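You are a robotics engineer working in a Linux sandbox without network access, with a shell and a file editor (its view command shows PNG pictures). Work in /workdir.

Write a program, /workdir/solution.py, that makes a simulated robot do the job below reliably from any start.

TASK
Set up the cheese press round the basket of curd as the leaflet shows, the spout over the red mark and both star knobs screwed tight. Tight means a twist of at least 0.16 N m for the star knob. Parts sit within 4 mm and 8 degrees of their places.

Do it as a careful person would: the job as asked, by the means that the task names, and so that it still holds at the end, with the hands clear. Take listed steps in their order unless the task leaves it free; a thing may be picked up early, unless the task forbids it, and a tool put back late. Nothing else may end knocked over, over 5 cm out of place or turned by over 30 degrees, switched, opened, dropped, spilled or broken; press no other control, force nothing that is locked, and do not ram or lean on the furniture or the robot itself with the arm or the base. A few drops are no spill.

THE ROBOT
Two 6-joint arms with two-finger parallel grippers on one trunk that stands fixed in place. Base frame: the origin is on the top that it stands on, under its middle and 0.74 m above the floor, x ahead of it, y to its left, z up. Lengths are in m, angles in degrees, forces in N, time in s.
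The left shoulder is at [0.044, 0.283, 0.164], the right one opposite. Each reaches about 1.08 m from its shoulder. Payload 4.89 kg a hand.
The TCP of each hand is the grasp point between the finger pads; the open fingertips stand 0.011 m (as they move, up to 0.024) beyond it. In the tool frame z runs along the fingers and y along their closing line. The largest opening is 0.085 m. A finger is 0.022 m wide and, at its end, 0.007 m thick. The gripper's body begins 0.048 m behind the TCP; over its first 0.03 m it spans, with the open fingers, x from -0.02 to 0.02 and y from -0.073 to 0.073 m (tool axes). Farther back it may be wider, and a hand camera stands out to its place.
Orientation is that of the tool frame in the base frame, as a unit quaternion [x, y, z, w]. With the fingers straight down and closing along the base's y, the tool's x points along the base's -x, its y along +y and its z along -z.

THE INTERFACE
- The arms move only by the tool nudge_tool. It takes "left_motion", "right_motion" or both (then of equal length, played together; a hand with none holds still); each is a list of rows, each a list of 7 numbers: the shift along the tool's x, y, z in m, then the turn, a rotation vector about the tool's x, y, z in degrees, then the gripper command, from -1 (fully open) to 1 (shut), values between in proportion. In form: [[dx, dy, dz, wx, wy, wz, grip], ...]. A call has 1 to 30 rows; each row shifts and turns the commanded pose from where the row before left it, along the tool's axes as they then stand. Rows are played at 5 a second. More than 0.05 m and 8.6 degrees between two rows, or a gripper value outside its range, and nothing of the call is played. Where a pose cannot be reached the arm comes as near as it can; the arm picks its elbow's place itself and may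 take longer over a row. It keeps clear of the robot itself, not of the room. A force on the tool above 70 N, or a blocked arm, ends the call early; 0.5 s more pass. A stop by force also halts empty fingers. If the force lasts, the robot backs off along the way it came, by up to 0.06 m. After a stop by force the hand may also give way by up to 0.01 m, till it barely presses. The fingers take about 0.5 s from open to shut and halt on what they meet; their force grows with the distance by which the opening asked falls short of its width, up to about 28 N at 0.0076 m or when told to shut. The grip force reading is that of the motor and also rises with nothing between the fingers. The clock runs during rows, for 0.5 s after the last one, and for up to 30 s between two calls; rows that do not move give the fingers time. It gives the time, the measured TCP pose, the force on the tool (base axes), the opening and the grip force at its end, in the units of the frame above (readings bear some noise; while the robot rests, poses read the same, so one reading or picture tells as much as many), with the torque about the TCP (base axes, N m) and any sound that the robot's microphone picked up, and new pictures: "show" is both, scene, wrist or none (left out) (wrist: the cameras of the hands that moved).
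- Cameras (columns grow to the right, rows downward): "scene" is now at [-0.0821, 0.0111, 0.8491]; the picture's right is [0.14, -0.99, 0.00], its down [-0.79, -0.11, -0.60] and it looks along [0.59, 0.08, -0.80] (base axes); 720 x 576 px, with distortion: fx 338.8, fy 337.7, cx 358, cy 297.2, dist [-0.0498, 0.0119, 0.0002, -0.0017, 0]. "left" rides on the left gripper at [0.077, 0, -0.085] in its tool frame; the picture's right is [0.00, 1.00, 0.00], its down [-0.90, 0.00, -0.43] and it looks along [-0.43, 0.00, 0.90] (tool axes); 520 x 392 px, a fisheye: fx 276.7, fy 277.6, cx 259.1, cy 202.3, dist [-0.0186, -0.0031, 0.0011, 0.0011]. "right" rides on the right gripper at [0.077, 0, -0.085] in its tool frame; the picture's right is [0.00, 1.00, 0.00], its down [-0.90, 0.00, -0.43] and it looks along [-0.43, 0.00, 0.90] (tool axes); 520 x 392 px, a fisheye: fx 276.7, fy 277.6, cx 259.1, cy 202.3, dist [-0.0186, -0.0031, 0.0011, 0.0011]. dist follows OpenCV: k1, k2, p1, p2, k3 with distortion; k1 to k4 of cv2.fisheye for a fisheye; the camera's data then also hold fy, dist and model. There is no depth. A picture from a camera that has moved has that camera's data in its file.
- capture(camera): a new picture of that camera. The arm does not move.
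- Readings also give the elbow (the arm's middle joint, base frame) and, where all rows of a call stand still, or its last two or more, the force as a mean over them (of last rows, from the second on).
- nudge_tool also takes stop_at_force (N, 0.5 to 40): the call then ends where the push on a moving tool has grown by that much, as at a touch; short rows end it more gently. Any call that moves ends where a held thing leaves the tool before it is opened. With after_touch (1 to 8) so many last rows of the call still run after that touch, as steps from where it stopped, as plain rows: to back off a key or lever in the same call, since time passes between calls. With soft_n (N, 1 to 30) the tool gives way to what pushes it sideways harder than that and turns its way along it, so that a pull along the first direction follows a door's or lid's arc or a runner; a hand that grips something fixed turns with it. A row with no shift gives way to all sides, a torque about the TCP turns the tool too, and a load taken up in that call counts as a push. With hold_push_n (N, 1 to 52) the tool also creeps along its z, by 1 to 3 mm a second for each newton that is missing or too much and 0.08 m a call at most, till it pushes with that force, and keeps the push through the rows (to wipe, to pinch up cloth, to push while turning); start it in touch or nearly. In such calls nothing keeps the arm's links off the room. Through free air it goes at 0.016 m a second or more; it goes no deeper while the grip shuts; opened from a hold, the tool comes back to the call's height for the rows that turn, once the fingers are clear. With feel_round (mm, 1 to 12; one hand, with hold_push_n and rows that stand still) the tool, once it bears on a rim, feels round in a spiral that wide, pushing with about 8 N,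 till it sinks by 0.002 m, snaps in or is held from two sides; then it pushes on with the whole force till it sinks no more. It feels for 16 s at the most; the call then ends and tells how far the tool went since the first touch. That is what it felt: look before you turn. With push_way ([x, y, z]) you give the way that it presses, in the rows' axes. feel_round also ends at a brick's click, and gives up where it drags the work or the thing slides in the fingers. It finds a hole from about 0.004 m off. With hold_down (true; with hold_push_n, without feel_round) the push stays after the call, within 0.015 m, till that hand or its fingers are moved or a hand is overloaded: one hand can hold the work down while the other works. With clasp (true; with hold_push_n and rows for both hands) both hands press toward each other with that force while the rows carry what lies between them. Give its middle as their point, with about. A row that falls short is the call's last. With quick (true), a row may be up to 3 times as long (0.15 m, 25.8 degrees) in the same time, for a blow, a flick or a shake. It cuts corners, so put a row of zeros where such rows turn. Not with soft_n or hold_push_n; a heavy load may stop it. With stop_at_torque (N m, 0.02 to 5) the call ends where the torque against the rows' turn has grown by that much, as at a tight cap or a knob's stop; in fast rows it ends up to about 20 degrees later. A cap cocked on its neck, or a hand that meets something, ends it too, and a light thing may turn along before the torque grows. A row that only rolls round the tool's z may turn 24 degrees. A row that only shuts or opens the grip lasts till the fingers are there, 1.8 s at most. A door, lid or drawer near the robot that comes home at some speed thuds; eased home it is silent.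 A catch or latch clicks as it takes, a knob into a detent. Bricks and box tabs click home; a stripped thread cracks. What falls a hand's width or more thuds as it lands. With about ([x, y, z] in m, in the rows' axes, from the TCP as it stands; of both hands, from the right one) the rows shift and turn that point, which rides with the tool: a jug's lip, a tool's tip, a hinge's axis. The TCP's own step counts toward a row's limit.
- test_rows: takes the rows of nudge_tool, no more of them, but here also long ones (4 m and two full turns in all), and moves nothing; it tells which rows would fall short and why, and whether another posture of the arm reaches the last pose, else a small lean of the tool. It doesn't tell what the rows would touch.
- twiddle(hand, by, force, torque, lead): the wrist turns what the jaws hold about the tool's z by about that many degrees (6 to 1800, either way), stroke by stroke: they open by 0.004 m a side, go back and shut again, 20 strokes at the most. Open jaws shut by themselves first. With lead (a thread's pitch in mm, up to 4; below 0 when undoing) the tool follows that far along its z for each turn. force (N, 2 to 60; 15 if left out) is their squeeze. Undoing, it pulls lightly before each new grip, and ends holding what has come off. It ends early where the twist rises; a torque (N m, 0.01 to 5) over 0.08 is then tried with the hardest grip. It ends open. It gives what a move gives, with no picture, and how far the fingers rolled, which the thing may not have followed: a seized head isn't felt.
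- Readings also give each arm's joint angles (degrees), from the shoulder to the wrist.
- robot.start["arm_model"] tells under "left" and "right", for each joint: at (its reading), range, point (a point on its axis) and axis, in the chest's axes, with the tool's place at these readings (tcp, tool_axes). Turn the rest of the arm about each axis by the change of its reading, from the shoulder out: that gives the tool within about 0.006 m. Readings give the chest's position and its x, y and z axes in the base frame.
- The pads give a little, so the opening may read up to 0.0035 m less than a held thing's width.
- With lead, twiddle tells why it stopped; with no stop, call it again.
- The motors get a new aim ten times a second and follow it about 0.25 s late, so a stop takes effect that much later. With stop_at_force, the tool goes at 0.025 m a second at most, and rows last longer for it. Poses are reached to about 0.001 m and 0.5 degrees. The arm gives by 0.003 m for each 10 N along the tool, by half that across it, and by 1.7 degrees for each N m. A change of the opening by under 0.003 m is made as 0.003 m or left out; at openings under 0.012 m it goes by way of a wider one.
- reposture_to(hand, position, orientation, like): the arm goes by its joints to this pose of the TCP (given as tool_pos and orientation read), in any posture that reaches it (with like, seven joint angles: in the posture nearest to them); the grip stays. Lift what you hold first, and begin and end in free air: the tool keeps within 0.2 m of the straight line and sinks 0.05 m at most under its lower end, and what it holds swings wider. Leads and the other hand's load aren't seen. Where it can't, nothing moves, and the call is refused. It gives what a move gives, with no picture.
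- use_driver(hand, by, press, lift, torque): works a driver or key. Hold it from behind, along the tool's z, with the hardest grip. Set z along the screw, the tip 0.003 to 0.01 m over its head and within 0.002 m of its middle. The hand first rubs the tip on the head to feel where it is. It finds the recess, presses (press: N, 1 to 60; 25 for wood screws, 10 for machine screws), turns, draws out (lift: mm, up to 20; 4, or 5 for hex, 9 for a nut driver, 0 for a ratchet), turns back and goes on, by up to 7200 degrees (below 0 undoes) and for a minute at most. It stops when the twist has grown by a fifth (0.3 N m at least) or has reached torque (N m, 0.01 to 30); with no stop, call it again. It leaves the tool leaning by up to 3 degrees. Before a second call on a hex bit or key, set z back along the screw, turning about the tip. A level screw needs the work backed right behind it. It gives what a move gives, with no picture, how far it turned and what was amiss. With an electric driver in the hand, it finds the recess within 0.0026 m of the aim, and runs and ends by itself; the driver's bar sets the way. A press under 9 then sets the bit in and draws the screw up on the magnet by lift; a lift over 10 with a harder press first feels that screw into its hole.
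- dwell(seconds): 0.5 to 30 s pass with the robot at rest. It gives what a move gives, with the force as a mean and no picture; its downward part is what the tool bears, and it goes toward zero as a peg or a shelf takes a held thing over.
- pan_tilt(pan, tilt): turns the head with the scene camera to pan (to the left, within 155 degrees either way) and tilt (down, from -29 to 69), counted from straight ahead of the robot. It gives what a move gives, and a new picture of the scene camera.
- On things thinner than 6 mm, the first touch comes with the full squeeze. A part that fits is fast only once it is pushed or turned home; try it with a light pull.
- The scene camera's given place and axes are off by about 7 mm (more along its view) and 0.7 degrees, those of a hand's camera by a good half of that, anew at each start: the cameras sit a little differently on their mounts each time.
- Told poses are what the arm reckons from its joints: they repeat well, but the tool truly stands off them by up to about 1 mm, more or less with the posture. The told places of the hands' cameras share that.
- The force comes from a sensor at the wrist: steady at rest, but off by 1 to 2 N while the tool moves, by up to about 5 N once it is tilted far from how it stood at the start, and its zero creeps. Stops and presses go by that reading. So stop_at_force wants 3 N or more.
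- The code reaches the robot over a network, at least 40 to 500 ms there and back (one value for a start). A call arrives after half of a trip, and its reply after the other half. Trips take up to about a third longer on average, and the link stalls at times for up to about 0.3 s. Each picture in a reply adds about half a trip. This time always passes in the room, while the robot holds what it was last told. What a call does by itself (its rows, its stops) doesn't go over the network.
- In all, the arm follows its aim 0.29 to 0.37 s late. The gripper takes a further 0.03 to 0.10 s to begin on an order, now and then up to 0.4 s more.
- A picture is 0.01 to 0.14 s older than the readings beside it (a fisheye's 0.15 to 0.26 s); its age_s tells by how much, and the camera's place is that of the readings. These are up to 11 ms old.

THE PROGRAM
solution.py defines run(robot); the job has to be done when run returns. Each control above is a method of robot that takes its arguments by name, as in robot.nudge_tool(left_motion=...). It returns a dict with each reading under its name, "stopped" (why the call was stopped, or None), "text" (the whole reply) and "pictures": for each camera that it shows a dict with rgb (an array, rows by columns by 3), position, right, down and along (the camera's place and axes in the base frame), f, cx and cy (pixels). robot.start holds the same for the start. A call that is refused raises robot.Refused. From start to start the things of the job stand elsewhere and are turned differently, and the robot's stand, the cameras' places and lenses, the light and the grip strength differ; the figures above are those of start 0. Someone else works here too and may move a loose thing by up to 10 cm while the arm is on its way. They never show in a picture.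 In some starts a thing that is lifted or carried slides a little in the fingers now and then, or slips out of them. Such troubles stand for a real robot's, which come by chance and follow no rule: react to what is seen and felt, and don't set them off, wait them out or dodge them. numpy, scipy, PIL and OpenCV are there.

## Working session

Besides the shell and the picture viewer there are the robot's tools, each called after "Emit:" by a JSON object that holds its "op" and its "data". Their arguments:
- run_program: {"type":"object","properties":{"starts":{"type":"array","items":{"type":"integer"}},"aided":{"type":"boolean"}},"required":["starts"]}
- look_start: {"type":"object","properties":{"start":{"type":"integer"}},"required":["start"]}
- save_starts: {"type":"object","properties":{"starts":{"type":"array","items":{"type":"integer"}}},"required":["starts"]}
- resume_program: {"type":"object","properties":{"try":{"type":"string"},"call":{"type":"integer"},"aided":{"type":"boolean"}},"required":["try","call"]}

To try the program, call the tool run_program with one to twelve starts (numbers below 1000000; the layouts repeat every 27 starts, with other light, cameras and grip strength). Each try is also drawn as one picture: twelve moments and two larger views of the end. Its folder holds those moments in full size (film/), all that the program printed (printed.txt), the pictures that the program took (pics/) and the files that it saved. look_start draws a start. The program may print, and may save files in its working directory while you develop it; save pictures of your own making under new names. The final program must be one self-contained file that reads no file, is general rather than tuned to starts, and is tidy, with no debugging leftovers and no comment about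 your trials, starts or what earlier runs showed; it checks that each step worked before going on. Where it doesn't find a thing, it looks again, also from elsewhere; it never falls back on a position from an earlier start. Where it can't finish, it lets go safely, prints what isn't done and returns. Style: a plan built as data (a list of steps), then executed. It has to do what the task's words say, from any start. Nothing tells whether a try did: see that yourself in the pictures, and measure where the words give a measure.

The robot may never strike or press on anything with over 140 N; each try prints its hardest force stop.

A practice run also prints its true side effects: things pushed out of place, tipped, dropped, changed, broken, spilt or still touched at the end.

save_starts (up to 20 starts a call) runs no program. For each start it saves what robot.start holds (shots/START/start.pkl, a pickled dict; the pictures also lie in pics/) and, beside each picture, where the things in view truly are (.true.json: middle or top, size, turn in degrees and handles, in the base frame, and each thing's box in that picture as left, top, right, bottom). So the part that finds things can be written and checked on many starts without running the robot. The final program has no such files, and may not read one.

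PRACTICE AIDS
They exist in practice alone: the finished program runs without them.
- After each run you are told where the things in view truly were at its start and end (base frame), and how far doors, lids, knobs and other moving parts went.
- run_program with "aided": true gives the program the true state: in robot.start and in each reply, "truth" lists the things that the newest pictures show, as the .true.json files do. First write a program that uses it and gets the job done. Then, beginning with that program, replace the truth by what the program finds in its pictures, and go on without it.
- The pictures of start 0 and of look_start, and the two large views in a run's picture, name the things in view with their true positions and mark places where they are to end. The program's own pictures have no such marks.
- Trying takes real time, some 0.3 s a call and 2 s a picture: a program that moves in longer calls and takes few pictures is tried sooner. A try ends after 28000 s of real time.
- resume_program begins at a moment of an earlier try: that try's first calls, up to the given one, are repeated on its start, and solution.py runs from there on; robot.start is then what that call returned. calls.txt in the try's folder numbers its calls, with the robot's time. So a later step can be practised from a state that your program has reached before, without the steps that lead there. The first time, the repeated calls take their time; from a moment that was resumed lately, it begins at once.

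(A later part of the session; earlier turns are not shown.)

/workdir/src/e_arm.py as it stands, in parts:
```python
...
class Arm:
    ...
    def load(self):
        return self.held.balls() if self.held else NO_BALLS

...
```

View /workdir/runs/021_start3/film.png

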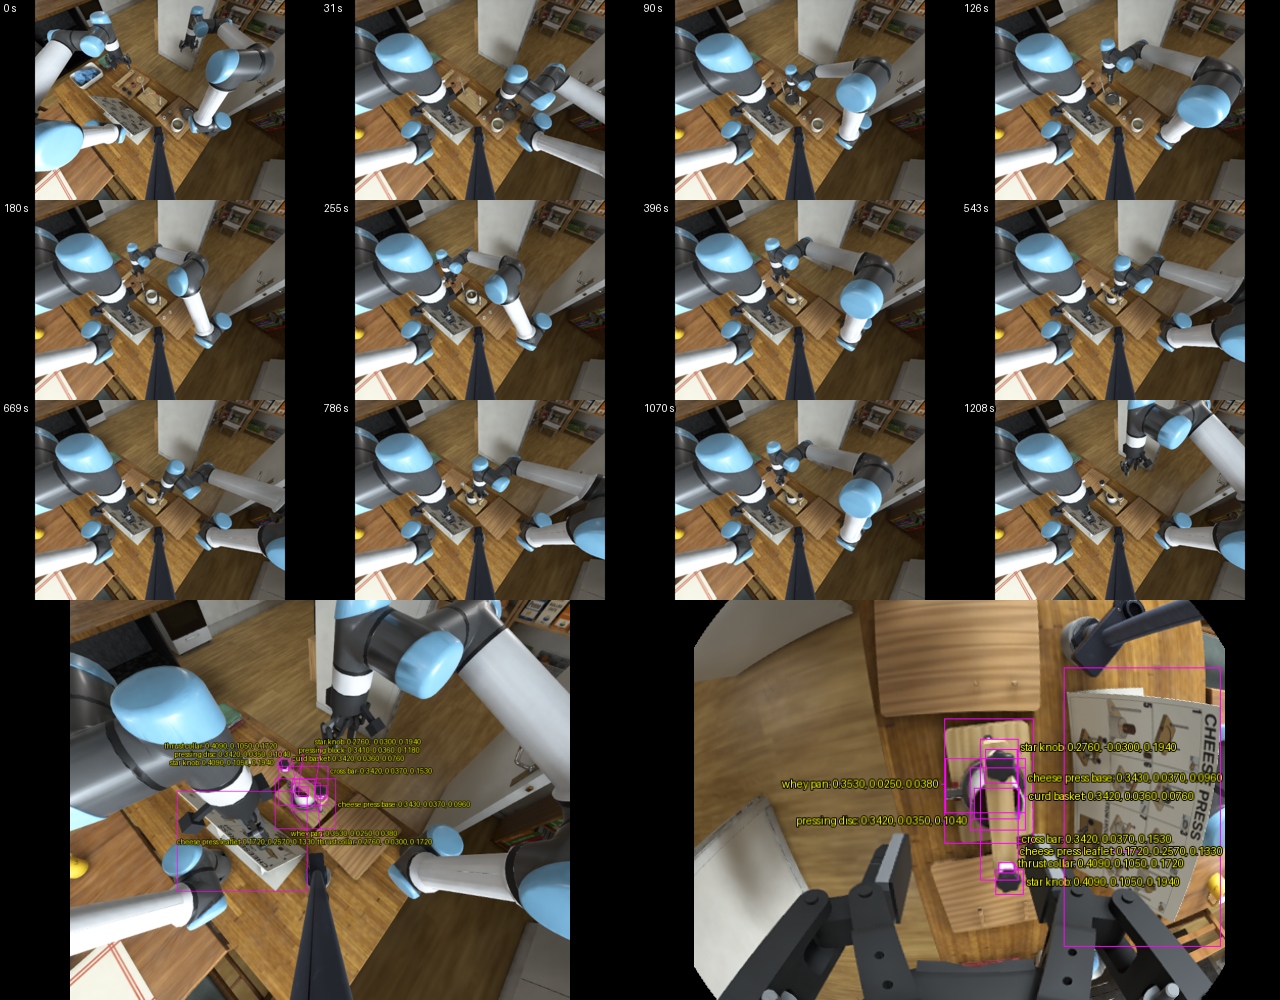

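```bash
cd /workdir/runs; for s in 0 1 3 4; do echo == $s; grep -E "^\[.*      T (whey|curd|cross|pressing)" 021_start$s/printed.txt | awk '{print}' | grep -vE " (None|0|0\.0) \[" | cut -c1-120 | head -24; done; grep -m3 "      T " 021_start3/printed.txt; python3 - <<'E'
import json,glob
f=sorted(glob.glob('/workdir/shots/3/pics/*.true.json')+glob.glob('/workdir/shots/3/*.true.json'))[0]
print(json.dumps(json.load(open(f)))[:1500])
E
```

```text
== 0
[44 99]       T whey pan [0.483, 0.079, 0.245] 2.0 1 [0.233, 0.258]
[65 142]       T curd basket [0.483, 0.094, 0.279] 63.0 1 [0.233, 0.325]
[69 154]       T curd basket [0.483, 0.09, 0.097] 154.0 1 [0.051, 0.143]
[105 216]       T pressing disc [0.484, 0.092, 0.259] 158.0 1 [0.235, 0.282]
[108 224]       T pressing disc [0.485, 0.092, 0.152] 69.0 1 [0.128, 0.175]
== 1
[37 93]       T whey pan [0.424, -0.018, 0.049] 36.0 1 [0.036, 0.061]
[115 262]       T cross bar [0.415, -0.006, 0.246] 126.0 3 [0.234, 0.257]
[118 268]       T cross bar [0.415, -0.005, 0.21] -144.0 3 [0.198, 0.221]
== 3
[33 74]       T whey pan [0.331, 0.028, 0.245] -46.0 1 [0.232, 0.257]
[37 88]       T whey pan [0.355, 0.028, 0.054] 45.0 2 [0.039, 0.068]
[42 94]       T whey pan [0.355, 0.027, 0.048] 44.0 5 [0.029, 0.067]
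[47 100]       T whey pan [0.354, 0.028, 0.054] 45.0 2 [0.039, 0.069]
[53 107]       T whey pan [0.354, 0.029, 0.054] 45.0 3 [0.038, 0.07]
[58 113]       T whey pan [0.354, 0.028, 0.053] 45.0 3 [0.037, 0.069]
[63 119]       T whey pan [0.354, 0.028, 0.054] 45.0 3 [0.038, 0.07]
[80 148]       T curd basket [0.339, 0.04, 0.28] 118.0 1 [0.234, 0.326]
[84 161]       T curd basket [0.34, 0.039, 0.103] 28.0 1 [0.057, 0.149]
[129 235]       T pressing disc [0.34, 0.038, 0.152] 26.0 1 [0.129, 0.176]
[149 275]       T pressing block [0.341, 0.039, 0.162] 62.0 1 [0.136, 0.187]
== 4
[33 78]       T whey pan [0.413, -0.019, 0.244] -41.0 1 [0.231, 0.256]
[82 180]       T pressing disc [0.425, -0.003, 0.259] 122.0 1 [0.236, 0.283]
[102 223]       T pressing block [0.424, -0.004, 0.26] -27.0 1 [0.235, 0.286]
[105 232]       T pressing block [0.424, -0.003, 0.161] 63.0 1 [0.136, 0.187]
[125 269]       T cross bar [0.424, -0.006, 0.247] 137.0 1 [0.236, 0.257]
[145 310]       T cross bar [0.423, -0.005, 0.247] 137.0 1 [0.236, 0.257]
[1 0]       T cheese press base [0.342, 0.04, 0.096] 45.0 0 [0.0, 0.191]
[1 0]       T whey pan [0.191, -0.253, 0.027] 130.0 0 [0.016, 0.038]
[1 0]       T curd basket [0.084, -0.148, 0.061] 40.0 0 [0.016, 0.106]
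{"time_s": 0.0, "things": [{"name": "cheese press base", "centre": [0.342, 0.04, 0.096], "size": [0.24, 0.156, 0.191], "yaw": 45.0, "tilt": 0, "foot_top_z": [0.0, 0.191], "box": [10, -8, 236, 178]}, {"name": "whey pan", "centre": [0.191, -0.253, 0.027], "size": [0.123, 0.154, 0.022], "yaw": 130.0, "tilt": 0, "foot_top_z": [0.016, 0.038], "box": [-23, -19, 65, 91]}, {"name": "curd basket", "centre": [0.084, -0.148, 0.061], "size": [0.09, 0.09, 0.09], "yaw": 40.0, "tilt": 0, "foot_top_z": [0.016, 0.106], "box": [-16, -78, 105, 35]}, {"name": "pressing disc", "centre": [0.581, 0.149, 0.039], "size": [0.08, 0.08, 0.046], "yaw": 50.0, "tilt": 0, "foot_top_z": [0.016, 0.062], "box": [197, 201, 242, 244]}, {"name": "pressing block", "centre": [0.505, 0.214, 0.041], "size": [0.04, 0.04, 0.05], "yaw": 50.0, "tilt": 0, "foot_top_z": [0.016, 0.066], "box": [242, 169, 270, 205]}, {"name": "cross bar", "centre": [0.601, 0.303, 0.034], "size": [0.236, 0.04, 0.02], "yaw": 140.0, "tilt": 0, "foot_top_z": [0.024, 0.044], "box": [256, 180, 363, 283]}, {"name": "thrust collar", "centre": [0.208, -0.109, 0.025], "size": [0.026, 0.025, 0.018], "yaw": 40.0, "tilt": 0, "foot_top_z": [0.016, 0.034], "box": [55, 14, 80, 39]}, {"name": "thrust collar", "centre": [0.163, -0.056, 0.025], "size": [0.026, 0.025, 0.018], "yaw": 40.0, "tilt": 0, "foot_top_z": [0.016, 0.034], "box": [79, -18, 106, 8]}, {"name": "star knob", "centre": [0.421, 0.246, 0.028], "size": [0.04, 0.035, 0.024], "yaw": 50.0, "tilt": 0
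```

```bash
cd /workdir/runs; grep -nE "twidd|Mz" 021_start3/printed.txt | tail -62 | cut -c1-230; cat ../dev/mock.py | head -70
```

```text
577:[422 686]    r nudge 1 {'stop_at_force': 6} [0.2686, -0.0295, 0.2437] F [-0.4, 0.0, -0.3] Mz 0.02 gap 0.0349   
583:[425 690]    r nudge 4 {'stop_at_force': 4.0} [0.2657, -0.0327, 0.2321] F [-0.7, 0.0, 0.1] Mz 0.03 gap 0.0349   
584:[427 692]    r nudge 1 {'stop_at_force': 6} [0.2686, -0.0294, 0.2432] F [-0.4, -0.5, 0.0] Mz 0.04 gap 0.0349   
590:[430 696]    r nudge 4 {'stop_at_force': 4.0} [0.2672, -0.0337, 0.2329] F [-0.4, -0.6, 0.3] Mz 0.06 gap 0.0349   
591:[432 698]    r nudge 1 {'stop_at_force': 6} [0.2687, -0.0304, 0.2431] F [-0.9, 0.5, 0.1] Mz -0.01 gap 0.0349   
597:[435 701]    r nudge 4 {'stop_at_force': 4.0} [0.27, -0.0335, 0.2308] F [-0.7, 0.0, 0.3] Mz 0.02 gap 0.0349   
598:[437 704]    r nudge 1 {'stop_at_force': 6} [0.2682, -0.0301, 0.2424] F [-0.6, -0.4, 0.1] Mz 0.04 gap 0.0349   
604:[440 707]    r nudge 4 {'stop_at_force': 4.0} [0.2714, -0.0314, 0.2319] F [-0.8, -0.3, 0.1] Mz 0.04 gap 0.0349   
605:[442 709]    r nudge 1 {'stop_at_force': 6} [0.2676, -0.0295, 0.2432] F [-0.5, 0.1, 0.1] Mz 0.0 gap 0.0349   
611:[445 713]    r nudge 4 {'stop_at_force': 4.0} [0.2704, -0.0296, 0.23] F [-0.8, -0.3, 0.8] Mz 0.04 gap 0.0349 TOUCH  
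613:[446 720]    r nudge 30 {'hold_push_n': 4} [0.2839, -0.0338, 0.2265] F [1.6, 2.2, 2.7] Mz 0.12 gap 0.0344   
614:[447 722]    r nudge 9 {'hold_push_n': 4} [0.2745, -0.0352, 0.2252] F [0.0, 1.5, 3.9] Mz -0.05 gap 0.0349   
615:[448 723]    r nudge 3  [0.2744, -0.0352, 0.2252] F [-0.1, 1.2, 4.1] Mz -0.04 gap 0.0349   
616:[449 726]    r nudge 8 {'stop_at_force': 5} [0.2745, -0.0346, 0.2313] F [-0.6, 0.4, 0.8] Mz -0.03 gap 0.0349   
618:[456 749]    r nudge 24 {'stop_at_force': 4.0} [0.4577, 0.2919, 0.055] F [0.4, 0.5, 1.4] Mz 0.01 gap 0.0349   
619:[457 750]    r nudge 1  [0.4575, 0.2918, 0.0543] F [0.9, 0.6, 0.5] Mz 0.01 gap 0.0556   
622:[459 753]    r nudge 1  [0.458, 0.2918, 0.0991] F [1.5, 0.6, 0.1] Mz -0.02 gap 0.0556   
630:[465 762]    r nudge 9 {'stop_at_force': 4.0} [0.4204, 0.2448, 0.0457] F [0.5, 0.6, 0.5] Mz 0.01 gap 0.0556   
632:[467 764]    r nudge 1  [0.4203, 0.2448, 0.046] F [0.4, 0.3, 1.0] Mz 0.01 gap 0.0344   
638:[472 776]    r nudge 4 {'stop_at_force': 6} [0.2752, -0.0281, 0.2296] F [0.6, 0.3, 0.3] Mz 0.02 gap 0.0344   
644:[475 779]    r nudge 4 {'stop_at_force': 4.0} [0.2754, -0.0286, 0.2206] F [2.0, -1.1, 0.0] Mz -0.01 gap 0.0344 TOUCH  
646:[476 786]    r nudge 30 {'hold_push_n': 4} [0.2724, -0.0273, 0.2195] F [-6.5, -4.8, 3.2] Mz 0.02 gap 0.0344   
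647:[477 788]    r nudge 9 {'hold_push_n': 4} [0.2741, -0.0274, 0.2194] F [-1.9, -0.1, 1.1] Mz 0.04 gap 0.0344   
648:[478 790]    r nudge 3  [0.2741, -0.0274, 0.2194] F [-1.7, -0.2, 0.9] Mz 0.04 gap 0.0344   
649:[479 791]    r nudge 8 {'stop_at_force': 5} [0.2741, -0.0274, 0.2194] F [0.1, 0.4, 0.3] Mz 0.04 gap 0.0344 TOUCH  
650:[481 793]    r nudge 1  [0.275, -0.0273, 0.2202] F [0.6, 0.2, 0.4] Mz 0.01 gap 0.0552   
665:[484 797]    r nudge 1  [0.2746, -0.0278, 0.26] F [0.8, 0.8, -0.1] Mz -0.01 gap 0.0552   
672:[490 809]    r nudge 9 {'stop_at_force': 4.0} [0.462, 0.3021, 0.0453] F [0.8, 0.5, 0.5] Mz 0.01 gap 0.0552   
674:[492 812]    r nudge 1  [0.462, 0.3021, 0.0454] F [0.5, 0.6, 1.0] Mz 0.01 gap 0.0344   
680:[497 823]    r nudge 4 {'stop_at_force': 6} [0.4072, 0.1056, 0.2286] F [0.5, 0.6, 0.6] Mz 0.02 gap 0.0344   
688:[502 828]    r nudge 4 {'stop_at_force': 4.0} [0.4073, 0.1047, 0.2226] F [1.2, 0.6, 1.2] Mz 0.02 gap 0.0344 TOUCH  
690:[503 835]    r nudge 30 {'hold_push_n': 4} [0.4094, 0.106, 0.2219] F [1.7, 7.9, 3.8] Mz 0.04 gap 0.0344   
691:[504 837]    r nudge 8 {'hold_push_n': 4} [0.4107, 0.1059, 0.2216] F [9.7, 7.9, 3.2] Mz 0.04 gap 0.0344   
692:[505 838]    r nudge 3  [0.4106, 0.106, 0.2215] F [9.8, 7.5, 3.1] Mz 0.01 gap 0.0344   
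693:[506 840]    r nudge 8 {'stop_at_force': 5} [0.4102, 0.1057, 0.2224] F [6.3, 4.2, -2.2] Mz 0.02 gap 0.0344 TOUCH  
694:[508 843]    r nudge 1  [0.4095, 0.105, 0.2228] F [1.0, 0.6, 0.7] Mz -0.01 gap 0.0552   
709:[511 846]    r nudge 1  [0.4085, 0.1041, 0.2631] F [0.4, 1.1, 0.4] Mz -0.02 gap 0.0552   
715:[515 857]    r nudge 10 {'stop_at_force': 4.0} [0.2738, -0.032, 0.219] F [1.0, 0.5, 0.6] Mz 0.01 gap 0.0552   
716:[516 923]    r twidd 0 {'by': 900} [0.2759, -0.0304, 0.2162] F [0.2, 0.8, 0.2] Mz -0.01 gap 0.0512   900.0
717:[517 989]    r twidd 0 {'by': 900} [0.2757, -0.0306, 0.2131] F [0.3, 0.7, 0.2] Mz -0.01 gap 0.0512   900.0
718:[518 1004]    r twidd 0 {'by': 900} [0.2757, -0.0307, 0.213] F [0.4, 0.4, -0.5] Mz 0.0 gap 0.0512 the twist at the wrist rose to the torque asked for  38.0
719:[519 1005]    r nudge 1  [0.2757, -0.0307, 0.213] F [0.4, 0.6, -0.3] Mz -0.01 gap 0.0552   
721:[521 1008]    r nudge 1  [0.2755, -0.0304, 0.2578] F [0.2, 0.7, 0.1] Mz -0.02 gap 0.0552   
736:[525 1014]    r nudge 10 {'stop_at_force': 4.0} [0.4093, 0.1048, 0.2186] F [0.2, 0.8, 0.4] Mz 0.01 gap 0.0552   
737:[526 1070]    r twidd 0 {'by': 900} [0.4101, 0.1039, 0.2161] F [0.6, 0.5, 0.5] Mz -0.01 gap 0.0512   900.0
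738:[527 1133]    r twidd 0 {'by': 900} [0.4096, 0.1039, 0.2126] F [0.5, 0.6, 0.7] Mz 0.0 gap 0.0512   900.0
739:[528 1168]    r twidd 0 {'by': 900} [0.4095, 0.1043, 0.2115] F [1.3, 0.4, 0.5] Mz -0.01 gap 0.0512 the twist at the wrist rose to the torque asked for  181.0
740:[529 1169]    r nudge 1  [0.4095, 0.1043, 0.2115] F [0.8, 0.7, 0.4] Mz 0.0 gap 0.0552   
742:[531 1172]    r nudge 1  [0.4093, 0.1051, 0.2566] F [0.9, 0.6, -0.1] Mz -0.02 gap 0.0552   
751:[535 1179]    r nudge 10 {'stop_at_force': 4.0} [0.2723, -0.032, 0.2123] F [0.4, 0.6, 1.1] Mz 0.0 gap 0.0552   
752:[536 1180]    r nudge 3  [0.2724, -0.0319, 0.2125] F [0.4, 0.9, 1.0] Mz 0.01 gap 0.0552   
753:[537 1181]    r nudge 1  [0.2722, -0.0316, 0.2128] F [-0.1, 2.7, 1.9] Mz 0.02 gap 0.0349   
754:[538 1182]    r nudge 3  [0.2722, -0.0316, 0.2128] F [0.0, 3.0, 1.9] Mz 0.02 gap 0.0349   
755:[540 1185]    r nudge 3  [0.2722, -0.0315, 0.2128] F [1.2, 6.2, 0.7] Mz 0.32 gap 0.0349   
756:[541 1186]    r nudge 1  [0.2722, -0.0315, 0.2127] F [1.2, 1.0, 0.5] Mz 0.0 gap 0.0552   
758:[543 1188]    r nudge 1  [0.2723, -0.0322, 0.2576] F [0.7, 1.4, 0.1] Mz -0.03 gap 0.0552   
764:[547 1196]    r nudge 10 {'stop_at_force': 4.0} [0.408, 0.1047, 0.2104] F [0.6, 0.8, 0.8] Mz 0.01 gap 0.0552   
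765:[548 1197]    r nudge 3  [0.408, 0.1047, 0.2106] F [0.5, 0.8, 1.0] Mz 0.0 gap 0.0552   
766:[549 1199]    r nudge 1  [0.4091, 0.1042, 0.211] F [3.4, -2.8, 0.7] Mz 0.03 gap 0.0349   
767:[550 1200]    r nudge 3  [0.4091, 0.1042, 0.211] F [3.7, -2.6, 1.0] Mz 0.04 gap 0.0349   
768:[552 1202]    r nudge 3  [0.4091, 0.1042, 0.211] F [3.5, -2.5, 1.0] Mz 0.29 gap 0.0349   
769:[553 1204]    r nudge 1  [0.4091, 0.1042, 0.2109] F [0.8, 1.0, 0.9] Mz -0.01 gap 0.0552   
import sys,time
exec(open('v0.py').read())
for f in ('e_arm','f_bench','g_steps'): exec(compile(open(f'/workdir/src/{f}.py').read(),f,'exec'))
NAMES={'pan':PAN,'basket':BASKET,'disc':DISC,'block':BLOCK,'cross':BAR,'collar':COLLAR,'knob':KNOB}
LEAF={4:(.19,.215,47),10:(.21,.115,87),25:(.233,-.332,90.4)}
class Fake:
    class Refused(Exception): pass
    def __init__(s,st): s.start=st; s.r={k:v for k,v in st.items()}; s.rows=0; s.calls=0; s.b=None; s.minroom=1
    def set(s,h,T):
        j=joints_for(h,T); assert j is not None,('unreachable',h,T[:3,3])
        assert abs(j[5]-s.r[h+'_joint angles'][6])<40 or s.free,'roll jump'
        s.r[h+'_tool_pos']=T[:3,3].tolist(); s.r[h+'_orientation']=Rotation.from_matrix(T[:3,:3]).as_quat().tolist(); s.r[h+'_joint angles']=np.insert(j,2,0).tolist()
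    def nudge_tool(s,**k):
        s.free=False
        h='left' if 'left_motion' in k else 'right'; T=tool_of(s.r,h); s.calls+=1; s.r['stopped']=None
        for r in k[h+'_motion']:
            assert np.linalg.norm(r[:3])<.05 and np.linalg.norm(r[3:6])<8.6,r
            if max(map(abs,r[:6]))>1e-9: T=T@twist(r[:3],r[3:6]); s.set(h,T)
            s.rows+=1; g=(1-r[6])/2*.085
            s.r[h+'_finger_gap']=max(g,s.width)
        return dict(s.r)
    def reposture_to(s,hand,position,orientation,like):
        s.free=True; T=twist(position); T[:3,:3]=Rotation.from_quat(orientation).as_matrix(); s.set(hand,T); return dict(s.r)
    def twiddle(s,**k): return dict(s.r,stopped='twist')
    width=.002
def world(s):
    st=start(s); T=truth(s); rb=Fake(st); b=Bench(rb,[st.arguments for st in PLAN if st.action is put]); b.true=[]
    for t in T:
        F=pose(*t['centre'][:2],t['foot_top_z'][0],t['yaw'])
        if 'base' in t['name']: b.press=Thing(PRESS,F)
        if 'leaflet' in t['name']: b.leaflet=Thing(LEAFLET,F)
        for n,sh in NAMES.items():
            if n in t['name'] and 'laundry' not in t['name']:
                b.true.append(Thing(sh,F@pose(yaw=-90)@pose(-.0155) if sh is PAN else F))
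    if s in LEAF: x,y,w=LEAF[s]; b.leaflet=Thing(LEAFLET,pose(x,y,0,w))
    b.leaflet_home=b.leaflet; return b
class V:
    def __init__(s,arm): s.tool=arm.tool; s.screens=NO_BALLS; s.frame=arm.tool@twist((.077,0,-.085))
LOG=[]
Arm.look=lambda s:V(s)
def fit(shape,guess,views,*a,**k):
    if k.get('calibrate'): LOG.append(f'cal{len(views)}')
    return Sighting(guess,1,1)
def find(view,shape,*a,**k): return [Sighting((B.press if shape is PRESS else B.leaflet).frame,1,1)]
Bench.head_view=lambda s,r=None:None
def note(s,view,middle,radius):
    for t in list(s.true):
        if np.abs(t.frame[:2,3]-middle[:2]).max()<radius: s.true.remove(t); s.loose.append(t)
    if radius>.2: LOG.append('look')
Bench.note=note
_take=take
def take(b,way):
    b.robot.width=PARTS[way.thing.shape].width; LOG.append(way.thing.shape.name.split()[-1]+':'+way.arm.hand[0]+str(way.lean or '')); _take(b,way)
def start_thread(arm): 
    arm.move(raised(arm.tool,.003)); return True
_sl=pull_leaflet
def pull_leaflet(b,arm,grasp,goal):
    b.robot.width=.002; LOG.append('SLIDE %.2f %s x%.2f p%.0f'%(apart(goal,b.leaflet.frame),arm.hand,grasp[0,3],np.degrees(np.arcsin(grasp[0,2])))); _sl(b,arm,grasp,goal)
_feel=Arm.feel
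def feel(s,goal,**k):
    if s.held and s.held.shape is not COLLAR and goal[2,3]<s.tool[2,3] and (goal@s.held.frame)[2,3]<PARTS[s.held.shape].seat: goal=raised(goal,.003)
    return _feel(s,goal,**k)
Arm.feel=feel
_pk=Bench.park
def park(s,arm,busy): _pk(s,arm,busy); LOG.append('park%s(%.0f,%.2f)'%(arm.hand[0],arm.joints[0],arm.tool[2,3]))
Bench.park=park
if __name__=='__main__':
  for s in eval(sys.argv[1]):
    B=world(s); t0=time.time(); LOG.clear()
    for st in PLAN:
```

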